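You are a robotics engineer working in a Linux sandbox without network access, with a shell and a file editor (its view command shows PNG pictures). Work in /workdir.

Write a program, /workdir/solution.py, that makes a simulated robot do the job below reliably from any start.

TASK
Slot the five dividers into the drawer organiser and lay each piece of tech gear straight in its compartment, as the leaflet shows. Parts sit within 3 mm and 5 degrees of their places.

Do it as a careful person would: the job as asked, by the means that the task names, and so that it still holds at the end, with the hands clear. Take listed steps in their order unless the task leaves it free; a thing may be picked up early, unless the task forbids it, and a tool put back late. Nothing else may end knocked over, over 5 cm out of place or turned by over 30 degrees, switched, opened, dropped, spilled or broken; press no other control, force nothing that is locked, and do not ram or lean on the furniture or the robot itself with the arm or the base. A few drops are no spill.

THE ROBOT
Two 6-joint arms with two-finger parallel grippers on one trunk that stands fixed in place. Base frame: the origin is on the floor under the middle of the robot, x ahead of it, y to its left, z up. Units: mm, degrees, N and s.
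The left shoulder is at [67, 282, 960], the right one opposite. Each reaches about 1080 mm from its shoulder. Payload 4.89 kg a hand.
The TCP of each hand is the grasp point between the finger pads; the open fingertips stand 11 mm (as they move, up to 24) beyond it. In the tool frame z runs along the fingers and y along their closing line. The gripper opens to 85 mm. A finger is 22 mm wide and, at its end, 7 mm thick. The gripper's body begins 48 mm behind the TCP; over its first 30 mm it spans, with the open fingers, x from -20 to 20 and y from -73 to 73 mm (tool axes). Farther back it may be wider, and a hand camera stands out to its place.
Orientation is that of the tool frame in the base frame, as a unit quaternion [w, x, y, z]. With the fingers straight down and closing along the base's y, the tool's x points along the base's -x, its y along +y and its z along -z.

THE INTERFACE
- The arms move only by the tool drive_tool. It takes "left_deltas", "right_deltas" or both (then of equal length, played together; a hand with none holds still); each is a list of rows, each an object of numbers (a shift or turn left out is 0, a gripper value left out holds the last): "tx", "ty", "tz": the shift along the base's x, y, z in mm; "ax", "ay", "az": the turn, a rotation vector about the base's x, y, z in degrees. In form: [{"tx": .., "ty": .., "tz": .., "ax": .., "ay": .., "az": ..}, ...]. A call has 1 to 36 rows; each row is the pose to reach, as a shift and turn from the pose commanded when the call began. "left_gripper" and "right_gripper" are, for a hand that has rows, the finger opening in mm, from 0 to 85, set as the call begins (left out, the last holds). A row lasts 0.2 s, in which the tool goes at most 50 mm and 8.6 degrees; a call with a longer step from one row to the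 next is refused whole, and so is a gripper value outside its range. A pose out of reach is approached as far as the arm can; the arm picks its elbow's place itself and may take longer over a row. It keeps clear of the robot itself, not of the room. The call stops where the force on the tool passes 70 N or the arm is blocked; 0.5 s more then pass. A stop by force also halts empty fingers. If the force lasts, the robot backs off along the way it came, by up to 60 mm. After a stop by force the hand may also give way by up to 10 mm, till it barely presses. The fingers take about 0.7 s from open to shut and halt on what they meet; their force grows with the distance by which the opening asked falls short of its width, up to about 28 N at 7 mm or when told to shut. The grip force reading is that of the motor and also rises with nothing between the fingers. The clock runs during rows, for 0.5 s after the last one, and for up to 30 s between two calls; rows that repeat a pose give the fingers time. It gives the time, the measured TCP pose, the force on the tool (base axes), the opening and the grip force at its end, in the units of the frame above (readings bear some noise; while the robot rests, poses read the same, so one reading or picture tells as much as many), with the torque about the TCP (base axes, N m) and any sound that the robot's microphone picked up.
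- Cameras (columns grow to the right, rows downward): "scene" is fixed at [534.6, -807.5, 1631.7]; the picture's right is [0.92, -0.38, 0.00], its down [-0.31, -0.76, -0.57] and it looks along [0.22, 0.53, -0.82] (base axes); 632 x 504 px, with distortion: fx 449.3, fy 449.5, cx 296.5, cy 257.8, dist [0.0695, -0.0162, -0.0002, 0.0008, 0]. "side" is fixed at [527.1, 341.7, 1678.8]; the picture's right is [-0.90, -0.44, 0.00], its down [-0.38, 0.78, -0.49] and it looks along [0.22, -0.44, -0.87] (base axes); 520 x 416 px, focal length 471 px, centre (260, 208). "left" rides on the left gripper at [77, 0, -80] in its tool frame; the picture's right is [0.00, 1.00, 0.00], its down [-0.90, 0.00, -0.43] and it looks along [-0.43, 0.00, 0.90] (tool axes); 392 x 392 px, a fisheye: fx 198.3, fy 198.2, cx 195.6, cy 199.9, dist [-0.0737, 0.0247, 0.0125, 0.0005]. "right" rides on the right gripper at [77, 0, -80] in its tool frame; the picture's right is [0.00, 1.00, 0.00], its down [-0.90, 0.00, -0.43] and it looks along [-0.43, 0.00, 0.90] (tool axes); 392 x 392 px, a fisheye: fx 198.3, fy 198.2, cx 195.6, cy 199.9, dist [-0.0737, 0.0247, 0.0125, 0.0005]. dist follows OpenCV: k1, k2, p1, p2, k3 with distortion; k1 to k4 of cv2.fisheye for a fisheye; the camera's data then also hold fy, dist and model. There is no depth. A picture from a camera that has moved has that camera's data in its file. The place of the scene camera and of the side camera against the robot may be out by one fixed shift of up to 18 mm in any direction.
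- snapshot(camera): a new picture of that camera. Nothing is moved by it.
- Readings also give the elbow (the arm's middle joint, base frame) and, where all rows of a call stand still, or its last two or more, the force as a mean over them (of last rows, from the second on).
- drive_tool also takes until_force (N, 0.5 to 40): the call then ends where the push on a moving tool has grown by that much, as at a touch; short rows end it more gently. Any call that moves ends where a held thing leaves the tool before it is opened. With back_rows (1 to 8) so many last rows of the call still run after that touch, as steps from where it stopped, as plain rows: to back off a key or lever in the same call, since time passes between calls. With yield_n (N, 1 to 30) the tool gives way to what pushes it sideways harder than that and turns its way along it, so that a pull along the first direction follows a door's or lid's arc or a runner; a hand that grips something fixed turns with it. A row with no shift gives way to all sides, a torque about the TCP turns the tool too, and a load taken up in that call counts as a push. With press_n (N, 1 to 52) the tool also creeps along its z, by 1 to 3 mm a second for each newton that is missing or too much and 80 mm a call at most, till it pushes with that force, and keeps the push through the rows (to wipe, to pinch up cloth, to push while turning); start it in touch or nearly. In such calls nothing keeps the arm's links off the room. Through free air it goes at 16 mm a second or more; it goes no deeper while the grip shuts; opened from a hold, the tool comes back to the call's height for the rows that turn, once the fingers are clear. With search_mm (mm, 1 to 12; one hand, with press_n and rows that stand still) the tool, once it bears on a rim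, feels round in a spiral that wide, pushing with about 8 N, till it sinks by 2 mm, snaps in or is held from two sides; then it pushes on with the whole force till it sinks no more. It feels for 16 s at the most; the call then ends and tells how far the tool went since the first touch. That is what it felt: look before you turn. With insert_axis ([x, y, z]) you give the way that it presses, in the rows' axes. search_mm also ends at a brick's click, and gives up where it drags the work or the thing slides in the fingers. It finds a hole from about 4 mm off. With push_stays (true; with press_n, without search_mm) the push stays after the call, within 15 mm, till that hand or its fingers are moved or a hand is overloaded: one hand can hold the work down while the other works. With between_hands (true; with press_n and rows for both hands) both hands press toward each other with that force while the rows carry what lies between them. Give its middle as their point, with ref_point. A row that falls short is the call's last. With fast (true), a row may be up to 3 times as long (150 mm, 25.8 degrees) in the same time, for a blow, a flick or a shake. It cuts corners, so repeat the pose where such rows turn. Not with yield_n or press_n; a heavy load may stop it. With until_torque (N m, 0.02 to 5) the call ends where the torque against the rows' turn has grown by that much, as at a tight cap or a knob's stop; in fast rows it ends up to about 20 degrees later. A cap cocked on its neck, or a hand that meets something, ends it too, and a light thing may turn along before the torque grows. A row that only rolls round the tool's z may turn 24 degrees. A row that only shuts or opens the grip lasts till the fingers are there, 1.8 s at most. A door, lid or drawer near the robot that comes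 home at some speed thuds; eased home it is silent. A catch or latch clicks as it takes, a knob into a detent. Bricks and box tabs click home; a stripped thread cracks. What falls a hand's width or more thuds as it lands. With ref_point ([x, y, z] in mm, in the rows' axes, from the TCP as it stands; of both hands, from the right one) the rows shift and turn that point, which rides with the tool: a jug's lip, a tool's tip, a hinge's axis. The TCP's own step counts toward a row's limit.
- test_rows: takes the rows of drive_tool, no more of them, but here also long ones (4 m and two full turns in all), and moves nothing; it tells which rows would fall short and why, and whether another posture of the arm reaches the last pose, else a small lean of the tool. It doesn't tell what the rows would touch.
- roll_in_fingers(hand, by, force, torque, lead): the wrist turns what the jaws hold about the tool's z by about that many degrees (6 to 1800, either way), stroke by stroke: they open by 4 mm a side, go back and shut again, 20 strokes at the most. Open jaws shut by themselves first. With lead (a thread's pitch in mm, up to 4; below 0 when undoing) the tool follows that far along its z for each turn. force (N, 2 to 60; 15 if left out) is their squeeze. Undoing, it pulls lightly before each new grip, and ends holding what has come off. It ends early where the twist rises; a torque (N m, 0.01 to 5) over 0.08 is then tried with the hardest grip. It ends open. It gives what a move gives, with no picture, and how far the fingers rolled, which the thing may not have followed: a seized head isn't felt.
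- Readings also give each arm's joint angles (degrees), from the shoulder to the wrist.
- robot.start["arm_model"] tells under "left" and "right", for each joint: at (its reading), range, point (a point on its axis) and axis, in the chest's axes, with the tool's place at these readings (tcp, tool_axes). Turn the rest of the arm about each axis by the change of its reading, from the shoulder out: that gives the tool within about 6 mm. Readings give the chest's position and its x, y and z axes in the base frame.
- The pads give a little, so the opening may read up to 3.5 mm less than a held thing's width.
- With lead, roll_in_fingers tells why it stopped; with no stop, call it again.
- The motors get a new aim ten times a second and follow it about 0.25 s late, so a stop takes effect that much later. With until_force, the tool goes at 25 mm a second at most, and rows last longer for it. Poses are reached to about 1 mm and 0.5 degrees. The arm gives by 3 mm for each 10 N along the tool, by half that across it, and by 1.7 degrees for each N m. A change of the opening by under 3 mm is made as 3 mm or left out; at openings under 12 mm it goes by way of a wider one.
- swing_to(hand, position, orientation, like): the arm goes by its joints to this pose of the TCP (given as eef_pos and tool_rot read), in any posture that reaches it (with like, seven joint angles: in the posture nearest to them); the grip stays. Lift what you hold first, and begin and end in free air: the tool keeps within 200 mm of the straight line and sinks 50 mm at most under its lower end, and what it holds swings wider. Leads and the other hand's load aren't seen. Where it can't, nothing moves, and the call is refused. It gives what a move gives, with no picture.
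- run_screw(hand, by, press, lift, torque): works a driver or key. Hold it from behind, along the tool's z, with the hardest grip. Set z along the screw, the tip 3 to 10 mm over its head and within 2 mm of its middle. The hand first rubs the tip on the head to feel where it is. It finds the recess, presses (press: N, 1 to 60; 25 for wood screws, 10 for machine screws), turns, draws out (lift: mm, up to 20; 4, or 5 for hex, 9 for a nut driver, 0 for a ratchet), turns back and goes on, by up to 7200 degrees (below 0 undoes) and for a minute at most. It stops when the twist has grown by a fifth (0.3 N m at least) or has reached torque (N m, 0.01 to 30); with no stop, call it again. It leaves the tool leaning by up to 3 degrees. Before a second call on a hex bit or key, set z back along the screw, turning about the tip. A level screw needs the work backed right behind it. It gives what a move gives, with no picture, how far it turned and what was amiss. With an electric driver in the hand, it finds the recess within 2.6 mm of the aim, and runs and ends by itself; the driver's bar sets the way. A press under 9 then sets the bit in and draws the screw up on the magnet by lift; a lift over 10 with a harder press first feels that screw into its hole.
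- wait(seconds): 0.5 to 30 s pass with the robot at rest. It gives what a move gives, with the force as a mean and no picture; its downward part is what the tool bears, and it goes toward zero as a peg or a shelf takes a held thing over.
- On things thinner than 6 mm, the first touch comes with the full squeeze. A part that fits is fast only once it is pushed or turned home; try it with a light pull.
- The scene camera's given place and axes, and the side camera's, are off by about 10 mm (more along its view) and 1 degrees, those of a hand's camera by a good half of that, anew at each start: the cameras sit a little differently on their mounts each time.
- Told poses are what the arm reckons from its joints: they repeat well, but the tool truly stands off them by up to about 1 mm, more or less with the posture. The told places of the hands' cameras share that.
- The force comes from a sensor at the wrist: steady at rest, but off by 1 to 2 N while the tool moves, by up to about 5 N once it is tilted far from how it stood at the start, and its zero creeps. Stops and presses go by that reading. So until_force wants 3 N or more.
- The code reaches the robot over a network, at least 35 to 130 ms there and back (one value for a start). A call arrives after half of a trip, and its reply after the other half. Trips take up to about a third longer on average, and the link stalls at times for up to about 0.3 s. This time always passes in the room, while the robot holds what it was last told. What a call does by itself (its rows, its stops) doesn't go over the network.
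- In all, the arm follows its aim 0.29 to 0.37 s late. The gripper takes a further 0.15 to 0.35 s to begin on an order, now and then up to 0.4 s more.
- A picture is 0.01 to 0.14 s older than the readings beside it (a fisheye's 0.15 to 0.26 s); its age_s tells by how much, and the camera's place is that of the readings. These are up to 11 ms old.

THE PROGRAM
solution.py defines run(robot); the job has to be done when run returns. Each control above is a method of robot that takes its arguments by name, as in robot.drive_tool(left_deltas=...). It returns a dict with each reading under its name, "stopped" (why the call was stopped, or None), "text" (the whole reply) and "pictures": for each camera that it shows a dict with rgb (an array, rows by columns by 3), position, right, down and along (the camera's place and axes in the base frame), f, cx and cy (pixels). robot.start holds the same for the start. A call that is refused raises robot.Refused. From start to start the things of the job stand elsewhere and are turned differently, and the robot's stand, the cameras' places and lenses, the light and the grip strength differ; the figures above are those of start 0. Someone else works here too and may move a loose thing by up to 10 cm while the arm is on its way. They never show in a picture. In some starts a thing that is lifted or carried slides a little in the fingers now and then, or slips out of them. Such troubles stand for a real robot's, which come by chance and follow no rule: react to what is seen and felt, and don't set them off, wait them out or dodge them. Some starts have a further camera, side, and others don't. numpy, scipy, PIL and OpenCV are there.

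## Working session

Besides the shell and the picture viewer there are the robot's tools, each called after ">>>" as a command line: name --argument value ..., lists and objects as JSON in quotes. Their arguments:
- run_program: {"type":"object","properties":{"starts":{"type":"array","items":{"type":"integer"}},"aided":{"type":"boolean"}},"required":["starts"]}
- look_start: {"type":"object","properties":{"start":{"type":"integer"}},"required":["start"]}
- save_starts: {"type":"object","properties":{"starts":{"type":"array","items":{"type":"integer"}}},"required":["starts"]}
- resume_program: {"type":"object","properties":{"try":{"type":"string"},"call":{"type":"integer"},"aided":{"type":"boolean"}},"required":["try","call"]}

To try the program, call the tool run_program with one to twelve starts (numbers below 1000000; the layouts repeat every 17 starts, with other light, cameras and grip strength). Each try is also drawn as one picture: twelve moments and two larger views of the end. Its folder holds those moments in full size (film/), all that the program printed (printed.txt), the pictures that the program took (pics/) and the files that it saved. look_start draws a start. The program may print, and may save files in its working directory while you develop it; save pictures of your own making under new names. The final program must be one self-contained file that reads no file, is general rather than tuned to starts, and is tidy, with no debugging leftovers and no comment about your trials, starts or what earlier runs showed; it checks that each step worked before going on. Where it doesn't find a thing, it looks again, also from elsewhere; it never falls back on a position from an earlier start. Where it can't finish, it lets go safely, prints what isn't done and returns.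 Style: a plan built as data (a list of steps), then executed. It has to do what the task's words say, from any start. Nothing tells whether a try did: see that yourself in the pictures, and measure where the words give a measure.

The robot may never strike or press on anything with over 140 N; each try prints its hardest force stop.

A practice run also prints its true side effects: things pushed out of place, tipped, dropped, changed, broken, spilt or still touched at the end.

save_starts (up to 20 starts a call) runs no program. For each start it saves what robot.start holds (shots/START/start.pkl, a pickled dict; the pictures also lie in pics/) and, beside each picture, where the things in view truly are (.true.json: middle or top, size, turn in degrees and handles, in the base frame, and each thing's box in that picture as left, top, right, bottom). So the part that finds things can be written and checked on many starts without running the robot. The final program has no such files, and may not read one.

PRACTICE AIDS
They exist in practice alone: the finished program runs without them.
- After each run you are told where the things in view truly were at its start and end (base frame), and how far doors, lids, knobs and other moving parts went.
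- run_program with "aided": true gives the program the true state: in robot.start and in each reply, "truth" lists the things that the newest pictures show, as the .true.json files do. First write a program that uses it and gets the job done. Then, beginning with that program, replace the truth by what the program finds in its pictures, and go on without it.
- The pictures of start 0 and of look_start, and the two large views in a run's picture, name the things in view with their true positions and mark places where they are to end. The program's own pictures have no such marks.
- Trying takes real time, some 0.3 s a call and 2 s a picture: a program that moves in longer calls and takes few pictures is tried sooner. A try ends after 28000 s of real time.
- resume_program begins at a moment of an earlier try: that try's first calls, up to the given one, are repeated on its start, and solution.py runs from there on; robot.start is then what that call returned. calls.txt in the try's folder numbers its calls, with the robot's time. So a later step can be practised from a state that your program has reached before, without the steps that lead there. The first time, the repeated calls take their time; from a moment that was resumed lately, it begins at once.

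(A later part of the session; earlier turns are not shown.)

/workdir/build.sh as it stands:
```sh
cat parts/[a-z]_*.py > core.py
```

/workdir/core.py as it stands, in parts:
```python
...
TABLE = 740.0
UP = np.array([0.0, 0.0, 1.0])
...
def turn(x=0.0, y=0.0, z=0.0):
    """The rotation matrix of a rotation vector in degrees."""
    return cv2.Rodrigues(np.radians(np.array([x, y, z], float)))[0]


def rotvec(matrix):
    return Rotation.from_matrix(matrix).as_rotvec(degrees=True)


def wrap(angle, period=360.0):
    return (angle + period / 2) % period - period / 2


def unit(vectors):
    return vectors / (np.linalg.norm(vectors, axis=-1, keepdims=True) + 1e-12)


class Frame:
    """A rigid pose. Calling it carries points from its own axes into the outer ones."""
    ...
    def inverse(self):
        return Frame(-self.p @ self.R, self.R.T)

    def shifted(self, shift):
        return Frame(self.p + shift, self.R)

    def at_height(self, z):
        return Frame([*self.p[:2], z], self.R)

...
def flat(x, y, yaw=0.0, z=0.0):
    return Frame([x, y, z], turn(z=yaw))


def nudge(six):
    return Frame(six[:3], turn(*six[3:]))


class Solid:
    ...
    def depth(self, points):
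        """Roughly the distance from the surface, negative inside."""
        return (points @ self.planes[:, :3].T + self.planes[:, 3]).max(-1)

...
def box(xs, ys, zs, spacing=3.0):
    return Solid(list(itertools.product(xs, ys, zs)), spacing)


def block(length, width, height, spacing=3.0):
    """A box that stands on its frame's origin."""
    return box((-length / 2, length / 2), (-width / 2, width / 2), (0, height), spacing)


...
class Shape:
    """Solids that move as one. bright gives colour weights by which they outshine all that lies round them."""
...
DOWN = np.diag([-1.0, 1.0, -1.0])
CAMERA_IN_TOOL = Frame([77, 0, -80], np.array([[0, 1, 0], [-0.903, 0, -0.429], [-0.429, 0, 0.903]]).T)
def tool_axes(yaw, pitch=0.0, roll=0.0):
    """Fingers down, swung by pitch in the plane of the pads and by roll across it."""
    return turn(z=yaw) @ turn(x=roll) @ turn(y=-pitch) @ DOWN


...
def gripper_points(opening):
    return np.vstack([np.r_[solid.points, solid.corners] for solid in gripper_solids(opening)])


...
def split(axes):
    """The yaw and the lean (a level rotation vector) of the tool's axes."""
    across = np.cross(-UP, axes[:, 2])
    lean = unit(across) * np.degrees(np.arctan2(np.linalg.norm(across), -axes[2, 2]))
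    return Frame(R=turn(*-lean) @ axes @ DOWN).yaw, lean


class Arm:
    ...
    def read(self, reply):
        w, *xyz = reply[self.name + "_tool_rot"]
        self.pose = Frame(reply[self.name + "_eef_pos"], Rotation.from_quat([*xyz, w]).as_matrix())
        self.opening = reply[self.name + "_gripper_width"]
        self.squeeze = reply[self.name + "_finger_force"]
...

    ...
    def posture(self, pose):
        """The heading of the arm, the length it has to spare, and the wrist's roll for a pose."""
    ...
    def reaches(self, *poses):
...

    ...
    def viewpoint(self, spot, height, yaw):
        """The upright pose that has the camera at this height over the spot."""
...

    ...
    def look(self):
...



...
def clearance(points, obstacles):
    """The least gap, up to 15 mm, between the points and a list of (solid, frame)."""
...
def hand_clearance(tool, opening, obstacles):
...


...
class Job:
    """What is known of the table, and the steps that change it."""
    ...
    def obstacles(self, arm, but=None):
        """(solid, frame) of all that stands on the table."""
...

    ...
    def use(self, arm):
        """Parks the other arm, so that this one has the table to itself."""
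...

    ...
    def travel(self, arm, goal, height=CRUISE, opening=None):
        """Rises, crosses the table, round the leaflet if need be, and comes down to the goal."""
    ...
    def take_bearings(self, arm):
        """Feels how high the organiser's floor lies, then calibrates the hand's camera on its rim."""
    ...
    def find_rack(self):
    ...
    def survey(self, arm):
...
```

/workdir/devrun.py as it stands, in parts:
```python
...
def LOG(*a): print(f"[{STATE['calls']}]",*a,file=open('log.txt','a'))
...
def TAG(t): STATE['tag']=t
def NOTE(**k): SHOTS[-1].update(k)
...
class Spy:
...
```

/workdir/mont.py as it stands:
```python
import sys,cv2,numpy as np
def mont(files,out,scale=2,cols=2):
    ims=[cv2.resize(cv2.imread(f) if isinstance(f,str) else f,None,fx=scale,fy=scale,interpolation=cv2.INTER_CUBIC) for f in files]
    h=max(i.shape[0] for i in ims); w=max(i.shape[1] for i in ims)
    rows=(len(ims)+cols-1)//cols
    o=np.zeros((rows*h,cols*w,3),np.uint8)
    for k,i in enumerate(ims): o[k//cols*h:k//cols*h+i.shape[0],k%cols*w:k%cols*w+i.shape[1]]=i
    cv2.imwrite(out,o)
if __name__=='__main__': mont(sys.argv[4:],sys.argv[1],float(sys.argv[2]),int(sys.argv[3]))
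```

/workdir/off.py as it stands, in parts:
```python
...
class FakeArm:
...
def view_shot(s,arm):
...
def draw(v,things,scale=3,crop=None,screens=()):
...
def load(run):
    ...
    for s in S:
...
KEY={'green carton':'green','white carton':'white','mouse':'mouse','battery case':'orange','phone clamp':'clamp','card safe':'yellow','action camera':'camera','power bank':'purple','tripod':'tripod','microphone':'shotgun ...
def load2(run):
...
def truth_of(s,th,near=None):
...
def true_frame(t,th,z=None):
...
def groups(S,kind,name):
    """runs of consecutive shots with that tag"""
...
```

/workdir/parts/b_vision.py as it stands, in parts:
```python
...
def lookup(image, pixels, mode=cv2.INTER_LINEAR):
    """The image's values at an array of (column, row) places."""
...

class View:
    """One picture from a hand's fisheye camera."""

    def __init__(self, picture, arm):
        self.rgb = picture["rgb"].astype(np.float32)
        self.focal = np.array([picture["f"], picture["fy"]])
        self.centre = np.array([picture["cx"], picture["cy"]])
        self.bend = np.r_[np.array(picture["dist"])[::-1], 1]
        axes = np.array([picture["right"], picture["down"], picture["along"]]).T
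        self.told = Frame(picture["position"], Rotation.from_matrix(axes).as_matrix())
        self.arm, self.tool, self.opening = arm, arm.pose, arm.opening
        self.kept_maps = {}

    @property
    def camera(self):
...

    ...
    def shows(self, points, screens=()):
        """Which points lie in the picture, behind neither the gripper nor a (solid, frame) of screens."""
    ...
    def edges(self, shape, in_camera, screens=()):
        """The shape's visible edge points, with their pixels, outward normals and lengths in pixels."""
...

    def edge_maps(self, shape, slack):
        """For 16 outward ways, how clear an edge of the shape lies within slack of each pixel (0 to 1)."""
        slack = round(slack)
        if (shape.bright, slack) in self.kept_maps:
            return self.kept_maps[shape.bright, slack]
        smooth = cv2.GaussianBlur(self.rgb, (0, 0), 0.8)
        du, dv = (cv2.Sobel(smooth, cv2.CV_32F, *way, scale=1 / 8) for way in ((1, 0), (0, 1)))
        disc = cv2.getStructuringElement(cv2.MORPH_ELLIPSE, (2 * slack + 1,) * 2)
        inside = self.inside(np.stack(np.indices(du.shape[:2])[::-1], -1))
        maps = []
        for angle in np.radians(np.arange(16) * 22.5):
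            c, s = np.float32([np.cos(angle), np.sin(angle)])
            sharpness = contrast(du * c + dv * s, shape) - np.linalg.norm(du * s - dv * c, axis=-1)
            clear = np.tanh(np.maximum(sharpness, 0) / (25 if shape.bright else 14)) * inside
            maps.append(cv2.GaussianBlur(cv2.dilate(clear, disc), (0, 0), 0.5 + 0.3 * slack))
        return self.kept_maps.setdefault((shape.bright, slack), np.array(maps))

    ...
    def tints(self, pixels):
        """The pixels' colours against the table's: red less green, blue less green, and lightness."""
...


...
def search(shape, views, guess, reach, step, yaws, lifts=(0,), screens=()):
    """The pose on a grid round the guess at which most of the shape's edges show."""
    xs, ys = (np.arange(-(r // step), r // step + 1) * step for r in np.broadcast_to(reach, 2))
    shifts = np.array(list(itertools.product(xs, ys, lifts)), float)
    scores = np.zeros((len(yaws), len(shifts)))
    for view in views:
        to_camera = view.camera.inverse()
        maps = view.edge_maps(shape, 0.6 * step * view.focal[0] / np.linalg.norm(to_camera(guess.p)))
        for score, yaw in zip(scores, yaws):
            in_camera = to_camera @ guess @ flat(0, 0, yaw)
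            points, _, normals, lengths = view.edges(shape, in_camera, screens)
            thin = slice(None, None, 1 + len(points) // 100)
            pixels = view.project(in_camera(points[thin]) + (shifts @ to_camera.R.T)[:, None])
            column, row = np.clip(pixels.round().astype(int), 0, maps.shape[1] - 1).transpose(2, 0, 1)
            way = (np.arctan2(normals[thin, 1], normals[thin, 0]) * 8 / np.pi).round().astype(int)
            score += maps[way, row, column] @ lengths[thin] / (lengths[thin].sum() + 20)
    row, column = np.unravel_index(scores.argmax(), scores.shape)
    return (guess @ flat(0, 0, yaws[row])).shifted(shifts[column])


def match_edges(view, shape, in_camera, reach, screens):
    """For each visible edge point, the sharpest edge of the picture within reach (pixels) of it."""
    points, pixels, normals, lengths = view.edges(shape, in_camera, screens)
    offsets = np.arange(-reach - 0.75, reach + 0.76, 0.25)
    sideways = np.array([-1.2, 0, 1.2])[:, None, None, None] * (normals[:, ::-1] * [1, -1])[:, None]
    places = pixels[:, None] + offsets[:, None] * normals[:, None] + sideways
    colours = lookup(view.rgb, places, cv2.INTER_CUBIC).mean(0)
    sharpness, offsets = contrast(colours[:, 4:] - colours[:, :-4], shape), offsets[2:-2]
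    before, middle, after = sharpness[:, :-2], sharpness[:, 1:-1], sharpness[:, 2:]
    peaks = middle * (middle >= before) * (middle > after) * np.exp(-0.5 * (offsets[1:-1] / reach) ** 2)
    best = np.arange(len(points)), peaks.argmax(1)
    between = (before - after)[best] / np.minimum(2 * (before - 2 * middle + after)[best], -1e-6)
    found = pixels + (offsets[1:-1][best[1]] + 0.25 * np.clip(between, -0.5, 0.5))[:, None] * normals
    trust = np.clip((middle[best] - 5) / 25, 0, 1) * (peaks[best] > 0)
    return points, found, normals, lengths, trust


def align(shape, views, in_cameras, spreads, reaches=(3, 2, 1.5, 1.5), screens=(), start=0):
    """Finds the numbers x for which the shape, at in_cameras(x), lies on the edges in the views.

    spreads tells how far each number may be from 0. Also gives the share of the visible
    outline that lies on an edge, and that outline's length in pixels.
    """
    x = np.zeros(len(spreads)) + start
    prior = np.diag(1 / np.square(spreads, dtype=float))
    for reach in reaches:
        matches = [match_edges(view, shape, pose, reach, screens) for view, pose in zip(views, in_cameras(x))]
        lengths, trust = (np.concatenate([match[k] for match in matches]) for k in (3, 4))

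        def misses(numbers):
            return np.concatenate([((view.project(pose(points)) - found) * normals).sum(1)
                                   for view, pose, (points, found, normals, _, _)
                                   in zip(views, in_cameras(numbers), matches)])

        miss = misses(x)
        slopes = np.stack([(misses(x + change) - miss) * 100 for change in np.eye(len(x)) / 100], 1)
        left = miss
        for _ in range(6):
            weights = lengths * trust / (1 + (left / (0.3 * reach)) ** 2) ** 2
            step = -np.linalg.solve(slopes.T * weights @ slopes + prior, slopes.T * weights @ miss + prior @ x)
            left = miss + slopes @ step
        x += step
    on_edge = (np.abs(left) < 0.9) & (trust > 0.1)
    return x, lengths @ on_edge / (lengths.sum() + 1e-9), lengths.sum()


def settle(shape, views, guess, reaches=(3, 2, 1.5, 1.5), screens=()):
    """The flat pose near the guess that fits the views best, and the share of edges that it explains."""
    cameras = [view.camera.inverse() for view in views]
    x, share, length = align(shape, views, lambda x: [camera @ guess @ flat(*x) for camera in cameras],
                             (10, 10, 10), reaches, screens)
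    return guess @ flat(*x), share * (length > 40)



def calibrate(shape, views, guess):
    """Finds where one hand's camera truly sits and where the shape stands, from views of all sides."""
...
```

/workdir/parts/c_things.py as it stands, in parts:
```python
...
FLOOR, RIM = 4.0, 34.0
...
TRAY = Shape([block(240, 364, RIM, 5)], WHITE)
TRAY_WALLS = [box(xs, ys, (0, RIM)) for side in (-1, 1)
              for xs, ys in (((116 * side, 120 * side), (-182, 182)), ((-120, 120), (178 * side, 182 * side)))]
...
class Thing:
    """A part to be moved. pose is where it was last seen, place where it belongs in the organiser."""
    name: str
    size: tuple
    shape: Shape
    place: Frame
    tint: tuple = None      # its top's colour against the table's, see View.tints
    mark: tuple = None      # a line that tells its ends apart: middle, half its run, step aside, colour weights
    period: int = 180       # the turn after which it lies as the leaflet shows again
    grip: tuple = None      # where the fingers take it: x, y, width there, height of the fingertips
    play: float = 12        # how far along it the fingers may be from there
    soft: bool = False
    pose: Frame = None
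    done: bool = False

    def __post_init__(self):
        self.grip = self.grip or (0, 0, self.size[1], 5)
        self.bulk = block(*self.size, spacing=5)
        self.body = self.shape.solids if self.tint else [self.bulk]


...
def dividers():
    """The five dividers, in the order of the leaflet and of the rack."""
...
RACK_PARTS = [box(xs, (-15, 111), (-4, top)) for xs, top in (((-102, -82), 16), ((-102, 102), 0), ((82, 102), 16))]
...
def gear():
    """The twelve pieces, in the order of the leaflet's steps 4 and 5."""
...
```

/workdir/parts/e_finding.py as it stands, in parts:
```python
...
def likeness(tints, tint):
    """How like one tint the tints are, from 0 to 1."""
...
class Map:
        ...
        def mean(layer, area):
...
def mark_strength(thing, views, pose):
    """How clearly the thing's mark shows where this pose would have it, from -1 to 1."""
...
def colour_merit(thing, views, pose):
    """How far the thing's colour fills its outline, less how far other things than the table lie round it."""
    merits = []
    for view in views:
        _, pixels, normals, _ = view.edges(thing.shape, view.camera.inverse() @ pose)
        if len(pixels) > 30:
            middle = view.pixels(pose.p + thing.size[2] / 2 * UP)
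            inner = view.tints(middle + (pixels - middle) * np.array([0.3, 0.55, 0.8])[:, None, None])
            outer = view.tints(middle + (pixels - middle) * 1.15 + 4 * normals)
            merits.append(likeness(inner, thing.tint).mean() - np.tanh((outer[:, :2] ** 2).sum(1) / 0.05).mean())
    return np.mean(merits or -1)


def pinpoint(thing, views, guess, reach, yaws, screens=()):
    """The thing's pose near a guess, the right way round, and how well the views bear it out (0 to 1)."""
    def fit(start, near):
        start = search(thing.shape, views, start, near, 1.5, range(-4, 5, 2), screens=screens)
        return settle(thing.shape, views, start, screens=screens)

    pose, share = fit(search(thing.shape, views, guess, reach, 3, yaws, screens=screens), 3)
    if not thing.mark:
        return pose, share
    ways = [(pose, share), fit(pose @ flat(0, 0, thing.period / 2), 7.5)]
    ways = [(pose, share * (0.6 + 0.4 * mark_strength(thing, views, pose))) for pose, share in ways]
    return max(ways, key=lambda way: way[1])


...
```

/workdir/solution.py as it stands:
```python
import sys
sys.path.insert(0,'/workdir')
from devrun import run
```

View /workdir/v/tops.png

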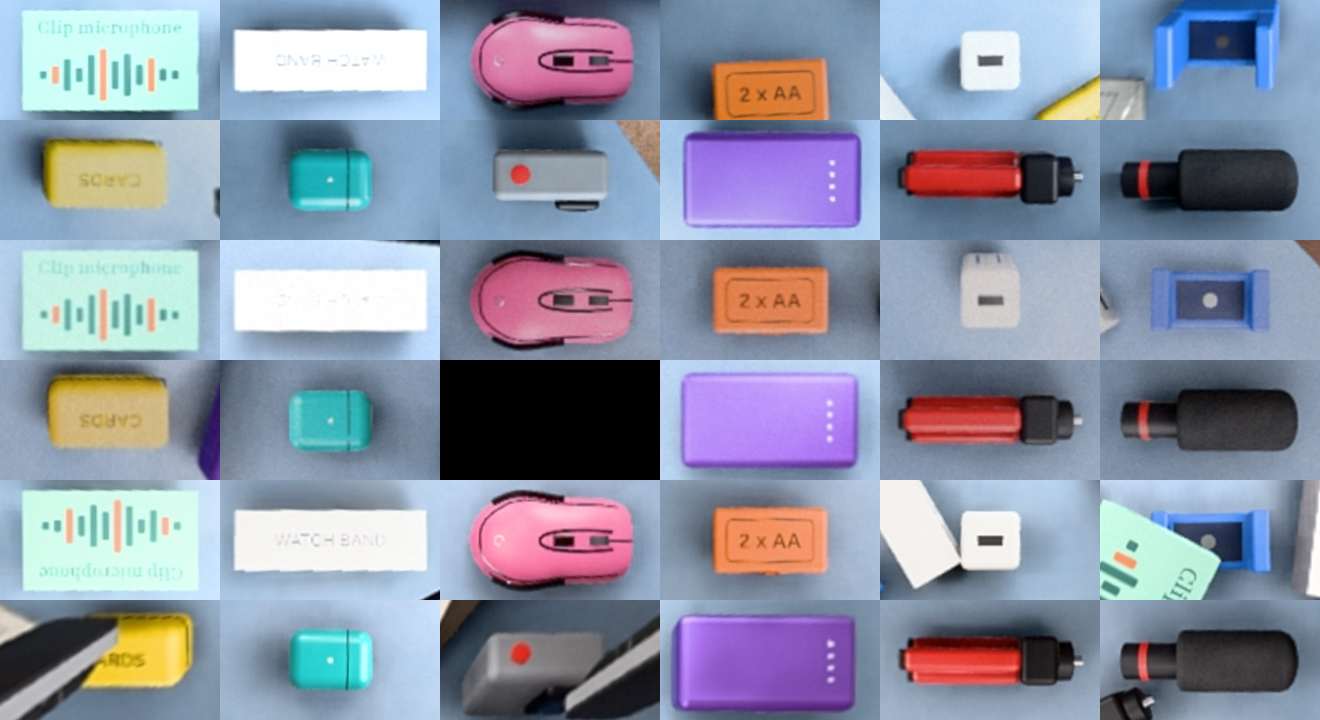

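```bash
cd /workdir && python - <<'E'
import re
p='parts/b_vision.py'; s=open(p).read()
s=s.replace('''        self.kept_maps = {}

    @property''','''        self.novelty = np.ones((8, *self.rgb.shape[:2]), np.float32)
        self.kept_maps = {}

    @property''')
s=s.replace('''    def edge_maps(self, shape, slack):''','''    def discount(self, known):
        """Makes the edges of a list of known (shape, frame) count for less."""
        for shape, frame in known:
            _, pixels, normals, lengths = self.edges(shape, self.camera.inverse() @ frame)
            halves = normals[:, ::-1] * [1, -1] * lengths[:, None] / 2
            lines = (np.stack([pixels - halves, pixels + halves], 1) * 4).round().astype(np.int32)
            for way, layer in enumerate(self.novelty):
                cv2.polylines(layer, list(lines[np.abs(wrap(ways(normals) - way, 8)) < 2]), False, 0.3, 3, shift=2)

    def edge_maps(self, shape, slack):''')
s=s.replace('''        for angle in np.radians(np.arange(16) * 22.5):
''','''        for way, angle in enumerate(np.radians(np.arange(16) * 22.5)):
''')
s=s.replace('''(25 if shape.bright else 14)) * inside
''','''(25 if shape.bright else 14)) * inside * self.novelty[way % 8]
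''')
s=s.replace('''            way = (np.arctan2(normals[thin, 1], normals[thin, 0]) * 8 / np.pi).round().astype(int)
            score += maps[way, row, column]''','''            score += maps[ways(normals[thin]), row, column]''')
s=s.replace('''class View:
''','''def ways(normals):
    """Which of 16 ways round the picture each normal points."""
    return (np.arctan2(normals[:, 1], normals[:, 0]) * 8 / np.pi).round().astype(int)


class View:
''')
s=s.replace('''    return points, found, normals, lengths, trust
''','''    column, row = pixels.round().astype(int).T
    return points, found, normals, lengths, trust, view.novelty[ways(normals) % 8, row, column]
''')
s=s.replace('''        lengths, trust = (np.concatenate([match[k] for match in matches]) for k in (3, 4))''','''        lengths, trust, novelty = (np.concatenate([match[k] for match in matches]) for k in (3, 4, 5))''')
s=s.replace('(points, found, normals, _, _)','(points, found, normals, *_)')
s=s.replace('weights = lengths * trust / (1','weights = lengths * trust * novelty / (1')
s=s.replace('return x, lengths @ on_edge / (lengths','return x, lengths @ (on_edge * novelty) / (lengths')
s=s.replace('share * (length > 40)\n\n\n\n','share * (length > 40)\n\n\n')
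open(p,'w').write(s)
p='parts/e_finding.py'; s=open(p).read()
s=s.replace('''    ways = [(pose, share), fit(pose @ flat(0, 0, thing.period / 2), 7.5)]
    ways = [(pose, share * (0.6 + 0.4 * mark_strength(thing, views, pose))) for pose, share in ways]
    return max(ways, key=lambda way: way[1])''','''    fits = [(pose, share), fit(pose @ flat(0, 0, thing.period / 2), 7.5)]
    fits = [(pose, share * (0.6 + 0.4 * mark_strength(thing, views, pose))) for pose, share in fits]
    return max(fits, key=lambda fit: fit[1])''')
s=s.replace("middle = view.pixels(pose.p + thing.size[2] / 2 * UP)","middle = view.pixels(pose(thing.middle))")
open(p,'w').write(s)
p='parts/c_things.py'; s=open(p).read()
s=s.replace('''        self.bulk = block''','''        self.middle = self.size[2] / 2 * UP
        self.bulk = block''')
s=s.replace('''    pose: Frame = None
''','''    pose: Frame = None
    face: np.ndarray = None  # the pattern on its top, as first seen
''')
open(p,'w').write(s)
E
cat > parts/e_hunting.py <<'E'

# ---------------------------------------------------------------- finding a thing in any attitude

def top_pattern(thing, view, pose):
    """The fine detail on the thing's top, and which parts of it the view shows."""
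    xs, ys = (np.arange(6 - size / 2, size / 2 - 5.5) for size in thing.size[:2])
    points = pose(np.stack(np.meshgrid(xs, ys, thing.size[2]), -1)[:, :, 0])
    colours = lookup(view.rgb, view.pixels(points))
    facing = unit(view.camera.p - points) @ pose.R[:, 2]
    detail = cv2.GaussianBlur(colours, (0, 0), 1) - cv2.GaussianBlur(colours, (0, 0), 3.5)
    return detail, (view.shows(points) & (facing > 0.3))[:, :, None]


def face_strength(thing, views, pose):
    """From -1 to 1, how clearly the pattern remembered from the thing's top shows; 0 if that side is hidden."""
    if thing.face is None:
        return 0
    strengths = []
    for detail, shown in (top_pattern(thing, view, pose) for view in views):
        if shown.mean() > 0.6:
            powers = [np.mean(shown * a * b) for a, b in ((detail, thing.face), (detail,) * 2, (thing.face,) * 2)]
            strengths.append(powers[0] / np.sqrt(powers[1] * powers[2] + 0.01))
    return np.tanh(4 * (max(strengths) - 0.33)) if strengths else 0


def attitudes():
    """Rotations in steps of some 15 degrees, but for those that a half turn of a box would repeat."""
    ups = [up for up in itertools.product(range(-3, 4), range(4), range(4)) if 3 in np.abs(up)]
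    return [turn(z=yaw) @ Rotation.align_vectors([UP], [up])[0].as_matrix() for up in ups for yaw in range(0, 360, 15)]


def rummage(shape, size, tint, views, centre, reach):
    """The likeliest poses, in any attitude, of a shape of this size and tint within reach of the centre."""
    def index(points):
        return (points / 3).round().astype(np.int32) @ [len(xs) * len(zs), len(zs), 1]

    half = np.linalg.norm(size) / 2 + 6
    xs, zs = np.arange(-reach - half, reach + half, 3), np.arange(-6, 2 * half + 50, 3)
    grid = centre + np.stack(np.meshgrid(xs, xs, zs, indexing="ij"), -1).reshape(-1, 3)
    volumes, colour, seen = [], 0, 1e-6
    for view in views:
        pixels = view.pixels(grid)
        inside = view.inside(pixels)
        maps = view.edge_maps(shape, 3.5 * view.focal[0] / np.linalg.norm(view.camera.p - centre))
        volumes.append(np.uint8([np.where(inside, 255 * lookup(layer, pixels), 60) for layer in maps[:8]]))
        colour, seen = colour + likeness(view.tints(pixels), tint) * inside, seen + inside
    colour = np.float32(colour / seen)
    steps = range(-reach, reach + 1, 6)
    places = centre + np.array(list(itertools.product(steps, steps, range(0, 49, 6))))
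    starts, middle, found = index(places - grid[0]), size[2] / 2 * UP, []
    core = middle + np.array(list(itertools.product((-0.4, -0.2, 0, 0.2, 0.4), (-0.3, 0.3), (-0.25, 0.25)))) * size
    corners = block(*size).corners
    for axes in attitudes():
        pose = Frame(-axes @ middle + np.abs(axes[2]) @ size / 2 * UP, axes)
        fill = colour[index(pose(core))[:, None] + starts].mean(0)
        likely, marks = np.flatnonzero(fill >= 0.6 * fill.max()), []
        for view, volume in zip(views, volumes):
            points, _, normals, lengths = view.edges(shape, view.camera.inverse() @ pose.shifted(centre))
            if len(points):
                some = np.searchsorted(lengths.cumsum(), np.linspace(0, 0.999, 24) * lengths.sum())
                offsets = ways(normals[some]) % 8 * len(grid) + index(pose(points[some]))
                marks.append(volume.ravel()[offsets[:, None] + starts[likely]])
        if marks:
            merits = np.vstack(marks).mean(0) / 255 + 0.5 * fill[likely] + 0.03 * (np.abs(axes[2]).max() > 0.999)
            found.append((merits.max(), pose.shifted(places[likely[merits.argmax()]])))
    poses = []
    for _, pose in sorted(found, key=lambda candidate: -candidate[0]):
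        apart = [np.linalg.norm(pose(corners)[:, None] - other(corners), axis=-1).min(1).mean() for other in poses]
        if len(poses) < 16 and min(apart, default=99) > 8:
            poses.append(pose)
    return poses


def refit(thing, views, guess, screens, reaches=(5, 4, 3, 2, 1.5, 1.5)):
    """The pose in any attitude near the guess that fits the views best, and the share of edges that it explains."""
    def moved(x):
        return guess @ Frame(thing.middle) @ nudge(x) @ Frame(-thing.middle)

    cameras = [view.camera.inverse() for view in views]
    x, share, length = align(thing.shape, views, lambda x: [camera @ moved(x) for camera in cameras],
                             (6, 6, 6, 10, 10, 10), reaches, screens)
    return moved(x), share * (length > 40)


def flips(thing, pose):
    """The poses in which the thing fills much the same room as in this one."""
    return [pose @ Frame(thing.middle) @ Frame(R=axes) @ Frame(-thing.middle)
            for axes in Rotation.create_group("O").as_matrix()
            if np.abs(np.abs(axes) @ thing.size - thing.size).max() < 8]
E
sh build.sh; cat > t14.py <<'E'
from off import *
import sys,os
G={t.name:t for t in gear()+dividers()}
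if not os.path.exists('faces.pkl'):
    F={}
    for r in ('015_start2','015_start4','015_start6'):
        S=load2(r)
        for th in gear():
            g=groups(S,'top',th.name)
            if g:
                top=g[0][0]; p,sh=settle(th.shape,[top['view']],Frame(*S[top['k']+1]['pose']))
                d,shown=top_pattern(th,top['view'],p)
                if sh>.5 and shown.all(): F[r,th.name]=d
                print(r,th.name,round(sh,2),d.std().round(2))
    pickle.dump(F,open('faces.pkl','wb'))
F=pickle.load(open('faces.pkl','rb'))
def case(g):
    for s in g:
        a=FakeArm(s['hand']); a.mount=Frame(*s['mount']); a.tray=Frame(*s['tray']); s['view']=view_shot(s,a)
    s=g[-1]; th=G[s['tag'][5:]]; tray=Frame(*s['tray'])
    th.face=F.get((s['run'],th.name),F.get(('015_start4',th.name),F.get(('015_start2',th.name))))
    world=[(G[n],Frame(p,R)) for n,p,R in s['world']]
    V=[s['view'] for s in g[1:]]
    t2,sh=settle(TRAY,V,search(TRAY,V,tray,60,4,range(-9,10,3)))
    if sh>.5 and np.linalg.norm(t2.p-tray.p)>5:
        d=t2@tray.inverse(); world=[(o,d@f if np.abs(tray.inverse()(f.p)[:2]/[120,182]).max()<1 else f) for o,f in world]; tray=t2
    known=[(Shape(TRAY_WALLS),tray),(Shape(RACK_PARTS),Frame(*s['rack']))]+[(o.shape if o.tint else Shape([o.bulk]),f) for o,f in world]
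    for v in V: v.discount(known)
    obs=[(so,f) for sh,f in known for so in sh.solids]
    return th,V,Frame(*s['at']).at_height(tray.p[2]).p,(truth_of(s,th) if th.name in KEY else None),obs,tray
def judge(th,V,p,sh,obs,tray):
    floor=[(box((-500,500),(-900,900),(-50,0),1000),tray),(block(240,364,FLOOR,1000),tray)]
    gap=clearance(p(np.vstack([np.r_[s.points,s.corners] for s in th.body])),obs+floor)
    return sh,colour_merit(th,V,p),face_strength(th,V,p),mark_strength(th,V,p) if th.mark else 0,gap,p.R[2,2]
def total(j): return j[0]+.4*j[1]+.15*j[2]+.1*j[3]-.04*max(abs(j[4])-2,0)+.02*j[5]
if __name__=='__main__':
    D=pickle.load(open('drops.pkl','rb'))
    for k in map(int,sys.argv[1:]):
        th,V,c,t,obs,tray=case(D[k]); t0=time.time()
        P=rummage(th.shape,th.size,th.tint,V,c,90); t1=time.time()
        def fit(g,**k):
            near=[(s,f) for s,f in obs if s.depth(f.inverse()(g(th.middle)))<75]
            p,sh=refit(th,V,g,near,**k); j=judge(th,V,p,sh,obs,tray); return total(j),p,j
        R=sorted([fit(g) for g in P],key=lambda r:-r[0])
        R=sorted([fit(f) for r in R[:3] for f in flips(th,r[1])],key=lambda r:-r[0])
        def show(r): return f"{r[0]:.2f} e{np.linalg.norm(r[1](th.middle-[3*(th.name=='tripod'),0,0])-(t['centre'] if t else c)):.0f} t{np.degrees(np.arccos(r[1].R[2,2])):.0f} y{r[1].yaw:.0f} {np.round(r[2][:5],2).tolist()}"
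        nxt=[r for r in R if np.linalg.norm(rotvec(r[1].R.T@R[0][1].R))>20]
        print(k,th.name,round(t1-t0),round(time.time()-t1),t and (t['tilt'],t['yaw']),show(R[0]),'|',show(nxt[0]),flush=True)
        cv2.imwrite(f'v/h{k}.png',draw(V[0],[(th.shape,R[0][1])],2,(R[0][1](th.middle),55)))
E
python t14.py; (python t14.py 0 1 2 3 4 5 6 7 8 10 11 12 13 15 17 > o1.txt 2>&1 &  python t14.py 19 20 21 22 23 24 25 29 30 31 32 33 34 > o2.txt 2>&1; wait); cat o1.txt o2.txt
```

```text
015_start2 green carton 0.99 14.25
015_start2 white carton 1.0 2.28
015_start2 mouse 0.84 17.22
015_start2 battery case 0.31 11.01
015_start2 charger 1.0 28.52
015_start2 phone clamp 0.52 15.85
015_start2 card safe 0.96 3.51
015_start2 earbud case 0.89 10.56
015_start2 action camera 0.85 12.14
015_start2 power bank 0.75 2.94
015_start2 tripod 0.73 15.25
015_start2 microphone 0.94 11.65
015_start4 green carton 1.0 12.05
015_start4 white carton 1.0 0.87
015_start4 mouse 0.91 14.71
015_start4 battery case 1.0 7.24
015_start4 charger 1.0 20.83
015_start4 phone clamp 0.9 13.37
015_start4 card safe 0.95 4.07
015_start4 earbud case 0.96 6.27
015_start4 power bank 0.88 2.57
015_start4 tripod 0.77 14.95
015_start4 microphone 0.99 10.25
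015_start6 green carton 1.0 12.09
015_start6 white carton 1.0 2.27
015_start6 mouse 0.89 18.47
015_start6 battery case 0.96 7.83
015_start6 charger 1.0 33.99
015_start6 phone clamp 0.43 22.12
015_start6 card safe 0.79 20.15
015_start6 earbud case 0.88 10.82
015_start6 action camera 0.97 12.95
015_start6 power bank 0.89 4.29
015_start6 tripod 0.76 15.47
015_start6 microphone 0.98 13.2
0 green carton 8 2 (0, -88.0) 0.98 e1 t0 y-88 [0.83, -0.03, 0.99, 0.0, 0.17] | 0.80 e1 t180 y-88 [0.83, -0.03, 0.0, 0.0, 0.16]
1 mouse 11 3 (0, -92.0) 0.91 e1 t4 y-92 [0.67, 0.01, 0.81, 1.0, -2.0] | 0.53 e4 t18 y-93 [0.68, -0.01, -0.64, 0.24, -4.35]
2 battery case 7 2 (0, 94.0) 1.47 e1 t1 y94 [0.98, 0.82, 0.99, 0.0, -0.11] | 1.47 e1 t1 y-86 [0.98, 0.82, 0.94, 0.0, -0.11]
3 battery case 8 2 (0, 176.0) 1.01 e0 t6 y177 [0.89, -0.1, 0.94, 0.0, -1.98] | 1.01 e0 t6 y-3 [0.89, -0.1, 0.92, 0.0, -1.9]
4 charger 8 5 None 0.68 e51 t7 y-91 [0.47, -0.14, 0.99, 1.0, 1.09] | 0.68 e51 t6 y89 [0.47, -0.15, 0.99, 1.0, 1.15]
5 phone clamp 12 4 (0, -178.0) 0.54 e2 t1 y2 [0.69, -0.49, 0.15, 0.0, 0.47] | 0.43 e2 t2 y-179 [0.69, -0.48, -0.6, 0.0, -0.87]
6 card safe 8 2 (0, -167.0) 0.64 e1 t2 y13 [0.84, -0.39, 0.98, 0.0, 7.16] | 0.64 e1 t2 y-167 [0.84, -0.39, 0.93, 0.0, 7.16]
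7 earbud case 6 3 None 0.66 e17 t1 y91 [0.74, -0.38, 0.38, 0.0, -0.32] | 0.59 e17 t2 y-89 [0.72, -0.38, -0.5, 0.72, -0.28]
8 action camera 9 2 (0, 149.0) 1.02 e2 t3 y150 [0.61, 0.43, 0.98, 1.0, -2.78] | 0.70 e2 t178 y-31 [0.57, 0.43, 0.0, 0.04, -2.78]
10 action camera 10 2 (0, 0.0) 0.57 e1 t1 y0 [0.67, -0.43, -0.34, 1.0, -0.16] | 0.47 e1 t177 y180 [0.64, -0.43, 0.0, 0.19, -0.3]
11 tripod 16 5 (0, -90.0) 0.88 e3 t3 y-89 [0.72, -0.18, 0.73, 1.0, 0.43] | 0.63 e3 t89 y-91 [0.61, -0.19, 0.0, 0.99, -2.07]
12 white carton 19 3 (27, 99.0) 0.93 e1 t27 y-82 [0.74, 0.19, 0.64, 0.0, -0.2] | 0.83 e1 t27 y98 [0.75, 0.19, -0.03, 0.0, -0.2]
19 microphone 10 4 (3, -150.0) 1.47 e1 t1 y-150 [0.94, 0.69, 0.96, 1.0, 0.53] | 1.33 e1 t45 y-150 [0.94, 0.69, 0.04, 1.0, 0.55]
20 green carton 9 2 (2, -63.0) 1.07 e1 t3 y117 [0.85, 0.13, 0.99, 0.0, 0.07] | 0.88 e1 t177 y117 [0.85, 0.13, 0.0, 0.0, 0.06]
21 white carton 8 3 (180, 133.0) 1.14 e0 t179 y-47 [0.96, 0.51, 0.0, 0.0, 0.03] | 1.14 e0 t179 y133 [0.96, 0.51, 0.0, 0.0, 0.06]
22 mouse 12 3 (38, -69.0) 0.78 e4 t43 y-70 [0.56, 0.03, 0.59, 1.0, -1.97] | 0.60 e12 t161 y-67 [0.55, 0.02, 0.0, 0.64, -1.89]
23 battery case 8 2 (180, 166.0) 0.72 e1 t178 y-14 [0.82, -0.19, 0.0, 0.0, -0.86] | 0.72 e1 t178 y166 [0.82, -0.19, 0.0, 0.0, -0.86]
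24 charger 8 5 None 1.43 e19 t0 y13 [0.96, 0.52, 0.99, 1.0, 0.65] | 1.43 e19 t0 y-167 [0.95, 0.52, 0.99, 1.0, 0.65]
25 phone clamp 13 4 (0, 51.0) 0.49 e1 t1 y51 [0.51, -0.22, 0.29, 0.0, -1.06] | 0.42 e1 t179 y-129 [0.5, -0.14, 0.0, 0.0, -1.59]
29 card safe 8 2 (0, 161.0) 0.97 e0 t2 y160 [0.83, -0.03, 0.92, 0.0, -0.34] | 0.97 e0 t2 y-20 [0.82, -0.03, 0.98, 0.0, -0.33]
30 earbud case 6 2 None 0.83 e31 t91 y124 [0.79, -0.03, 0.32, -0.01, -0.04] | 0.75 e31 t89 y-58 [0.79, -0.03, -0.24, -0.01, 0.0]
31 action camera 10 2 (14, -7.0) 0.56 e3 t12 y-8 [0.56, -0.38, 0.26, 1.0, -1.99] | 0.29 e1 t164 y176 [0.5, -0.44, 0.0, -0.08, -0.4]
32 power bank 8 2 (0, -47.0) 1.05 e2 t2 y-48 [0.77, 0.35, 0.82, 0.95, -4.37] | 0.82 e2 t178 y-48 [0.77, 0.35, 0.0, 0.17, -4.32]
33 tripod 28 186 (90, -78.0) 1.01 e3 t83 y-78 [0.75, 0.5, 0.0, 0.99, -3.04] | 0.97 e3 t8 y-76 [0.68, 0.51, -0.26, 1.0, -1.36]
34 microphone 8 3 (4, -99.0) 1.44 e1 t13 y-99 [0.93, 0.62, 0.9, 1.0, 0.24] | 1.28 e1 t78 y-99 [0.93, 0.63, 0.0, 0.99, 0.2]
```

```bash
cd /workdir && sed -i 's/^        th,V,c,t,obs,tray=case(D\[k\]); t0=time.time()/        th,V,c,t,obs,tray=case([dict(s) for s in D[k]]); t0=time.time()/' t14.py && python t14.py 13 15 17 && python mont.py v/m.png 1.4 4 v/h4.png v/h7.png v/h15.png v/h24.png v/h30.png v/h22.png v/h33.png v/h12.png v/h31.png v/h25.png v/h10.png v/h17.png
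```

```text
13 mouse 10 3 (0, -90.0) 0.48 e4 t19 y-90 [0.74, -0.1, -0.82, 0.26, -5.68] | 0.38 e5 t168 y-90 [0.4, -0.11, 0.0, 0.43, -0.45]
15 charger 7 5 None 0.74 e50 t65 y94 [0.7, -0.03, 0.17, 0.13, -1.99] | 0.73 e50 t65 y-86 [0.7, -0.03, 0.15, 0.13, -1.99]
17 power bank 8 2 (0, -45.0) 1.13 e1 t1 y-45 [0.85, 0.06, 0.95, 0.95, -0.21] | 0.85 e2 t179 y135 [0.85, 0.06, 0.0, -0.01, -0.27]
```

View /workdir/v/m.png

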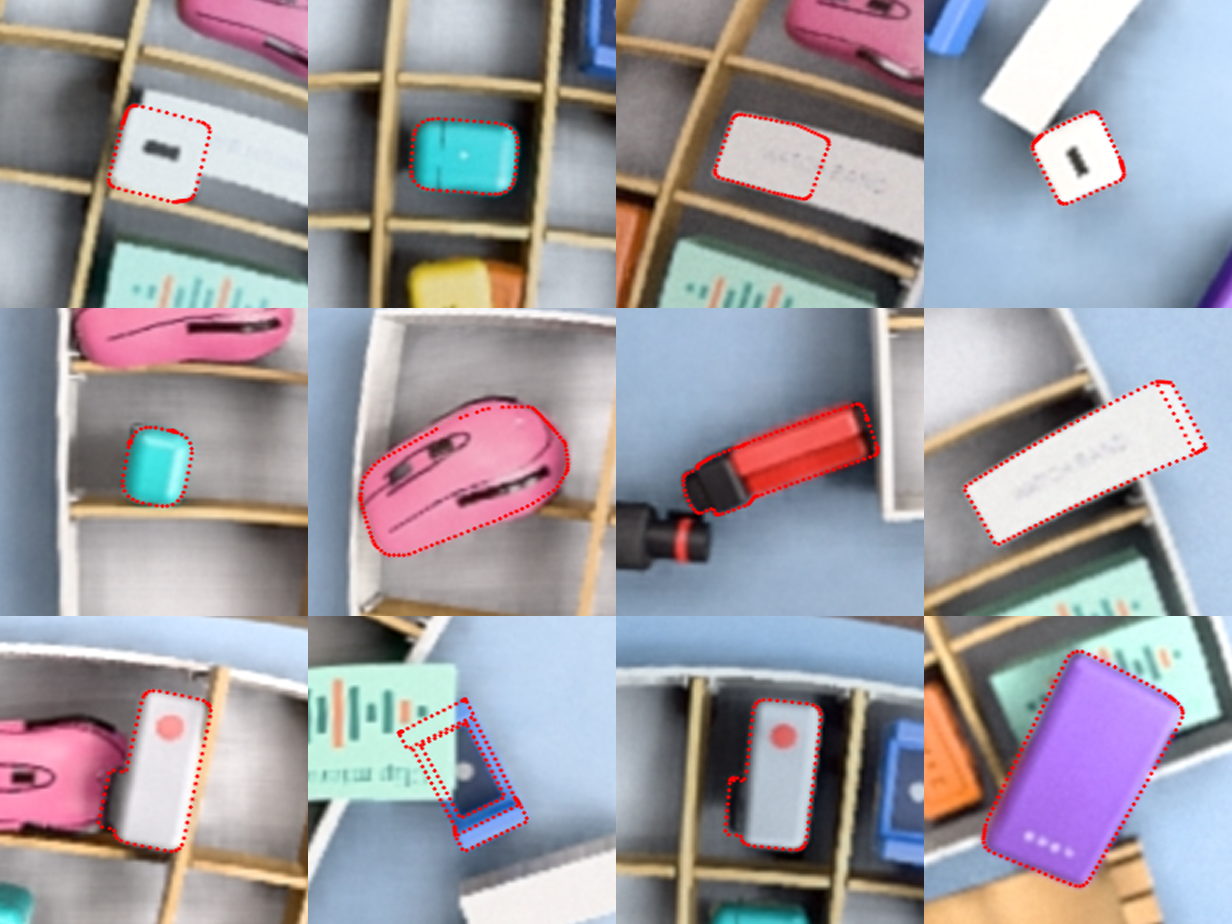

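```bash
cd /workdir && cat > t15.py <<'E'
from off import *
import sys
G={t.name:t for t in gear()}
def collect(name):
    out=[]; th=G[name]
    for r in ('014_start1','014_start3','015_start2','015_start4','015_start6','012_start0','012_start3'):
        try: S=pickle.load(open(f'runs/{r}/shots.pkl','rb'))
        except Exception: continue
        for s in S:
            if not s['tray'] or 'mount' not in s or not s['truth']: continue
            t=truth_of(s,th)
            if not t or t.get('tilt',0)>1 or abs(t['foot_top_z'][0]-740)>.6: continue
            f=true_frame(t,th,s['tray'][0][2])
            d=np.linalg.norm(np.array(s['pic']['position'])-f(th.middle))
            if d>260 or s['tag'].startswith(('over','closed')) or np.abs(s['mount'][0]).max()==0: continue
            a=FakeArm(s['hand']); a.mount=Frame(*s['mount']); a.tray=Frame(*s['tray']); v=view_shot(s,a); v.novelty=np.broadcast_to(np.float32(1),v.novelty.shape)
            if v.shows(f(th.bulk.points)).mean()<.9: continue
            out.append((v,f,d,f.inverse()(v.camera.p),s['tag'],r))
    return out
if __name__=='__main__':
    name=sys.argv[1]; th=G[name]; C=collect(name)
    el=lambda c:np.degrees(np.arcsin((c[3][2]-15)/c[2]))
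    print(len(C),[(int(el(c)),int(np.degrees(np.arctan2(c[3][1],c[3][0]))),int(c[2])) for c in C])
    C.sort(key=el); pick=[C[int(i)] for i in np.linspace(0,len(C)-1,8)] if len(sys.argv)<3 else C[:8]
    ims=[]
    for v,f,d,*_ in pick:
        p,sh=settle(th.shape,[v],f)
        r=int(198*(th.size[0]/2+12)/d); im=draw(v,[(th.shape,f)],6,(f(th.middle),r)); ims.append(cv2.resize(im,(380,380),interpolation=cv2.INTER_AREA))
    mont(ims,'v/m.png',1,4)
E
python t15.py mouse
```

```text
/workdir/t15.py:22: RuntimeWarning: invalid value encountered in arcsin
  el=lambda c:np.degrees(np.arcsin((c[3][2]-15)/c[2]))
Traceback (most recent call last):
  File "/workdir/t15.py", line 23, in <module>
    print(len(C),[(int(el(c)),int(np.degrees(np.arctan2(c[3][1],c[3][0]))),int(c[2])) for c in C])
                   ~~~^^^^^^^
ValueError: cannot convert float NaN to integer
```

View /workdir/v/m.png

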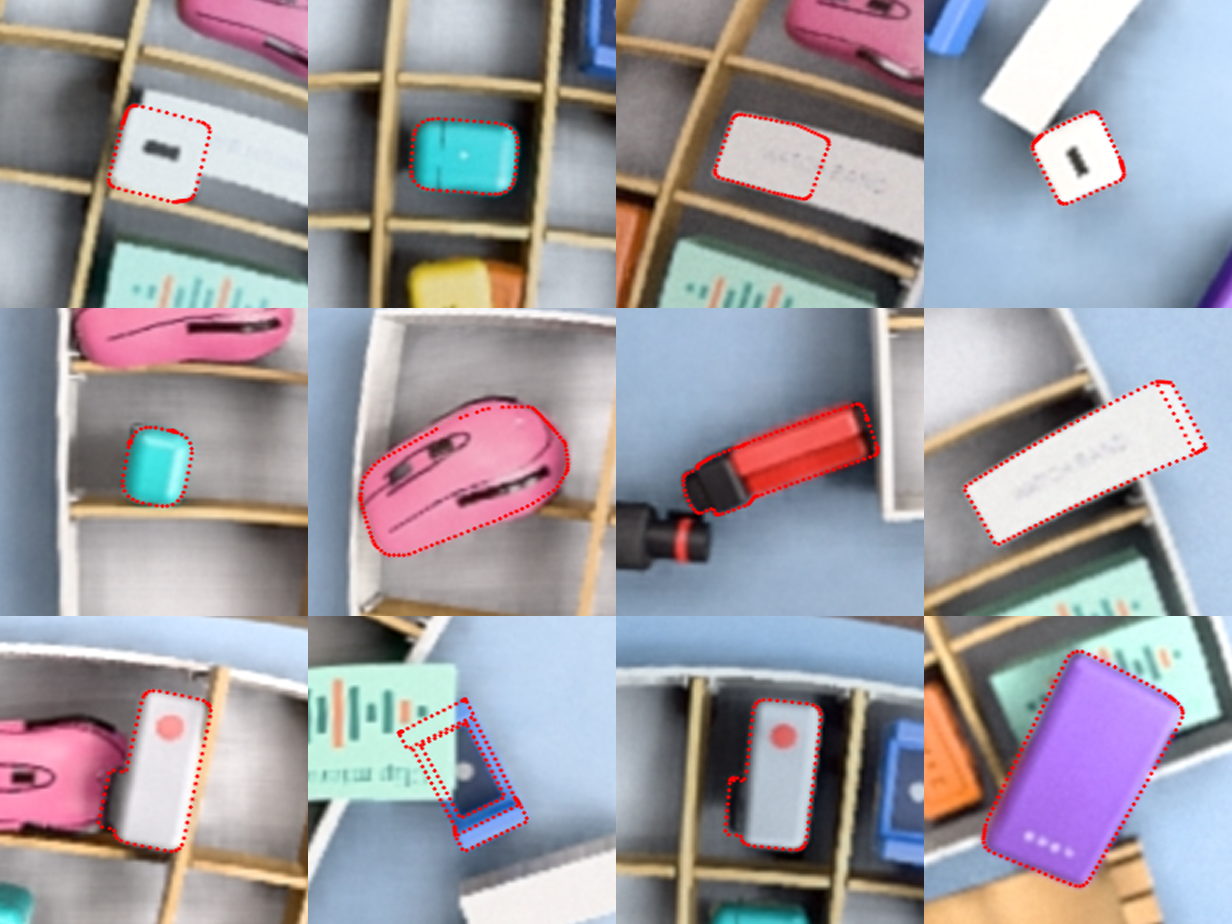

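```bash
cd /workdir && sed -i 's/el=lambda c:np.degrees(np.arcsin((c\[3\]\[2\]-15)\/c\[2\]))/el=lambda c:np.degrees(np.arctan2(c[3][2]-15,np.hypot(*c[3][:2])))/' t15.py && python t15.py mouse | cut -c1-900
```

```text
11 [(43, 113, 248), (58, -178, 164), (56, -176, 166), (42, 99, 240), (89, -92, 154), (57, 179, 166), (88, 158, 153), (66, 0, 155), (88, 156, 154), (57, 176, 166), (58, 177, 165)]
```

```bash
cd /workdir && mv chaos.json chaos_off.json; cat > exp2.py <<'E'
import devrun, pickle
from core import *
from devrun import LOG,TAG,NOTE
def run(robot):
    job=Job(devrun.Spy(robot))
    job.take_bearings(job.right); job.find_rack(); job.survey(job.right); job.take_bearings(job.left); job.survey(job.left)
    for name in ('phone clamp','mouse','tripod','action camera','microphone'):
        th=[t for t in job.gear if t.name==name][0]; arm=job.left if name=='phone clamp' else job.right
        job.use(arm); TAG('orbit '+name); c=th.pose(th.middle); h=arm.posture(Frame(c,DOWN))[0]
        for yaw in (-90,90):
            job.travel(arm,arm.viewpoint(th.pose.p,160,h+yaw),opening=85); arm.look(); NOTE(pose=(th.pose.p,th.pose.R))
        for az in (-150,-110,-70,-30,10,50,90,130):
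            for el,pitch in (((28,-45),(52,-15)) if (az//40)%2 else ((52,-15),(28,-45))):
                R=tool_axes(h+az,-pitch); d=turn(z=h+az)@[np.cos(np.radians(el)),0,-np.sin(np.radians(el))]
                if R[:,2]@(d*[1,1,0])<0: R=tool_axes(h+az,pitch)
                pose=Frame(c-d*175,R)@Frame(-CAMERA_IN_TOOL.p)
                if not arm.reaches(pose) or hand_clearance(pose,85,job.obstacles(arm))<12 or pose(gripper_points(85))[:,2].min()<TABLE+50: continue
                try: job.travel(arm,pose,opening=85); arm.look()
                except Setback as e: LOG(e)
    pickle.dump(devrun.SHOTS,open('shots.pkl','wb'))
E
printf "import sys\nsys.path.insert(0,'/workdir')\nfrom exp2 import run\n" > solution.py; python - <<'E'
import json,glob
for k in range(17):
    T={}
    for f in glob.glob(f'/workdir/shots/{k}/pics/*.true.json'):
        for t in json.load(open(f))['things']: T[t['name']]=t['centre'][:2]
    print(k,[(n.split()[-1][:5],int(c[0]),int(c[1])) for n,c in T.items() if any(w in n for w in ('mouse','tripod','camera','shotgun','clamp'))])
E
```

```text
0 [('mouse', 749, -468), ('micro', 932, -468), ('tripo', 1032, -502), ('clamp', 883, 87), ('camer', 862, -471)]
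1 [('mouse', 724, -450), ('micro', 829, -647), ('tripo', 841, -478), ('clamp', 992, 171), ('camer', 1030, -535)]
2 [('mouse', 751, -442), ('micro', 814, -593), ('tripo', 977, -541), ('clamp', 966, 54), ('camer', 634, -582)]
3 [('mouse', 646, -525), ('micro', 748, -574), ('tripo', 863, -566), ('clamp', 880, 133), ('camer', 808, -467)]
4 [('mouse', 701, -497), ('micro', 665, -403), ('tripo', 820, -472), ('clamp', 639, 208), ('camer', 816, -546)]
5 [('mouse', 697, -517), ('micro', 642, -624), ('tripo', 859, -676), ('clamp', 618, 85), ('camer', 893, -554)]
6 [('mouse', 680, -497), ('micro', 828, -496), ('tripo', 923, -575), ('clamp', 764, 50), ('camer', 1041, -475)]
7 [('mouse', 745, -461), ('micro', 860, -490), ('tripo', 740, -573), ('clamp', 654, 148), ('camer', 969, -543)]
8 [('mouse', 671, -501), ('micro', 778, -564), ('tripo', 968, -524), ('clamp', 752, 204), ('camer', 670, -630)]
9 [('mouse', 625, -412), ('micro', 970, -404), ('tripo', 926, -542), ('clamp', 797, 132), ('camer', 840, -358)]
10 [('mouse', 671, -356), ('micro', 1028, -455), ('tripo', 811, -546), ('clamp', 784, 169), ('camer', 660, -556)]
11 [('mouse', 931, -533), ('micro', 908, -407), ('tripo', 719, -448), ('clamp', 1030, 243), ('camer', 989, -398)]
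12 [('mouse', 636, -464), ('micro', 750, -533), ('tripo', 859, -646), ('clamp', 891, 161), ('camer', 840, -442)]
13 [('mouse', 742, -557), ('micro', 886, -372), ('tripo', 667, -429), ('clamp', 801, 132), ('camer', 830, -446)]
14 [('mouse', 796, -652), ('micro', 1037, -507), ('tripo', 894, -482), ('clamp', 879, 160), ('camer', 706, -514)]
15 [('mouse', 708, -476), ('micro', 956, -502), ('tripo', 726, -583), ('clamp', 889, 97), ('camer', 873, -518)]
16 [('mouse', 729, -477), ('micro', 878, -488), ('tripo', 835, -692), ('clamp', 634, 213), ('camer', 675, -656)]
```

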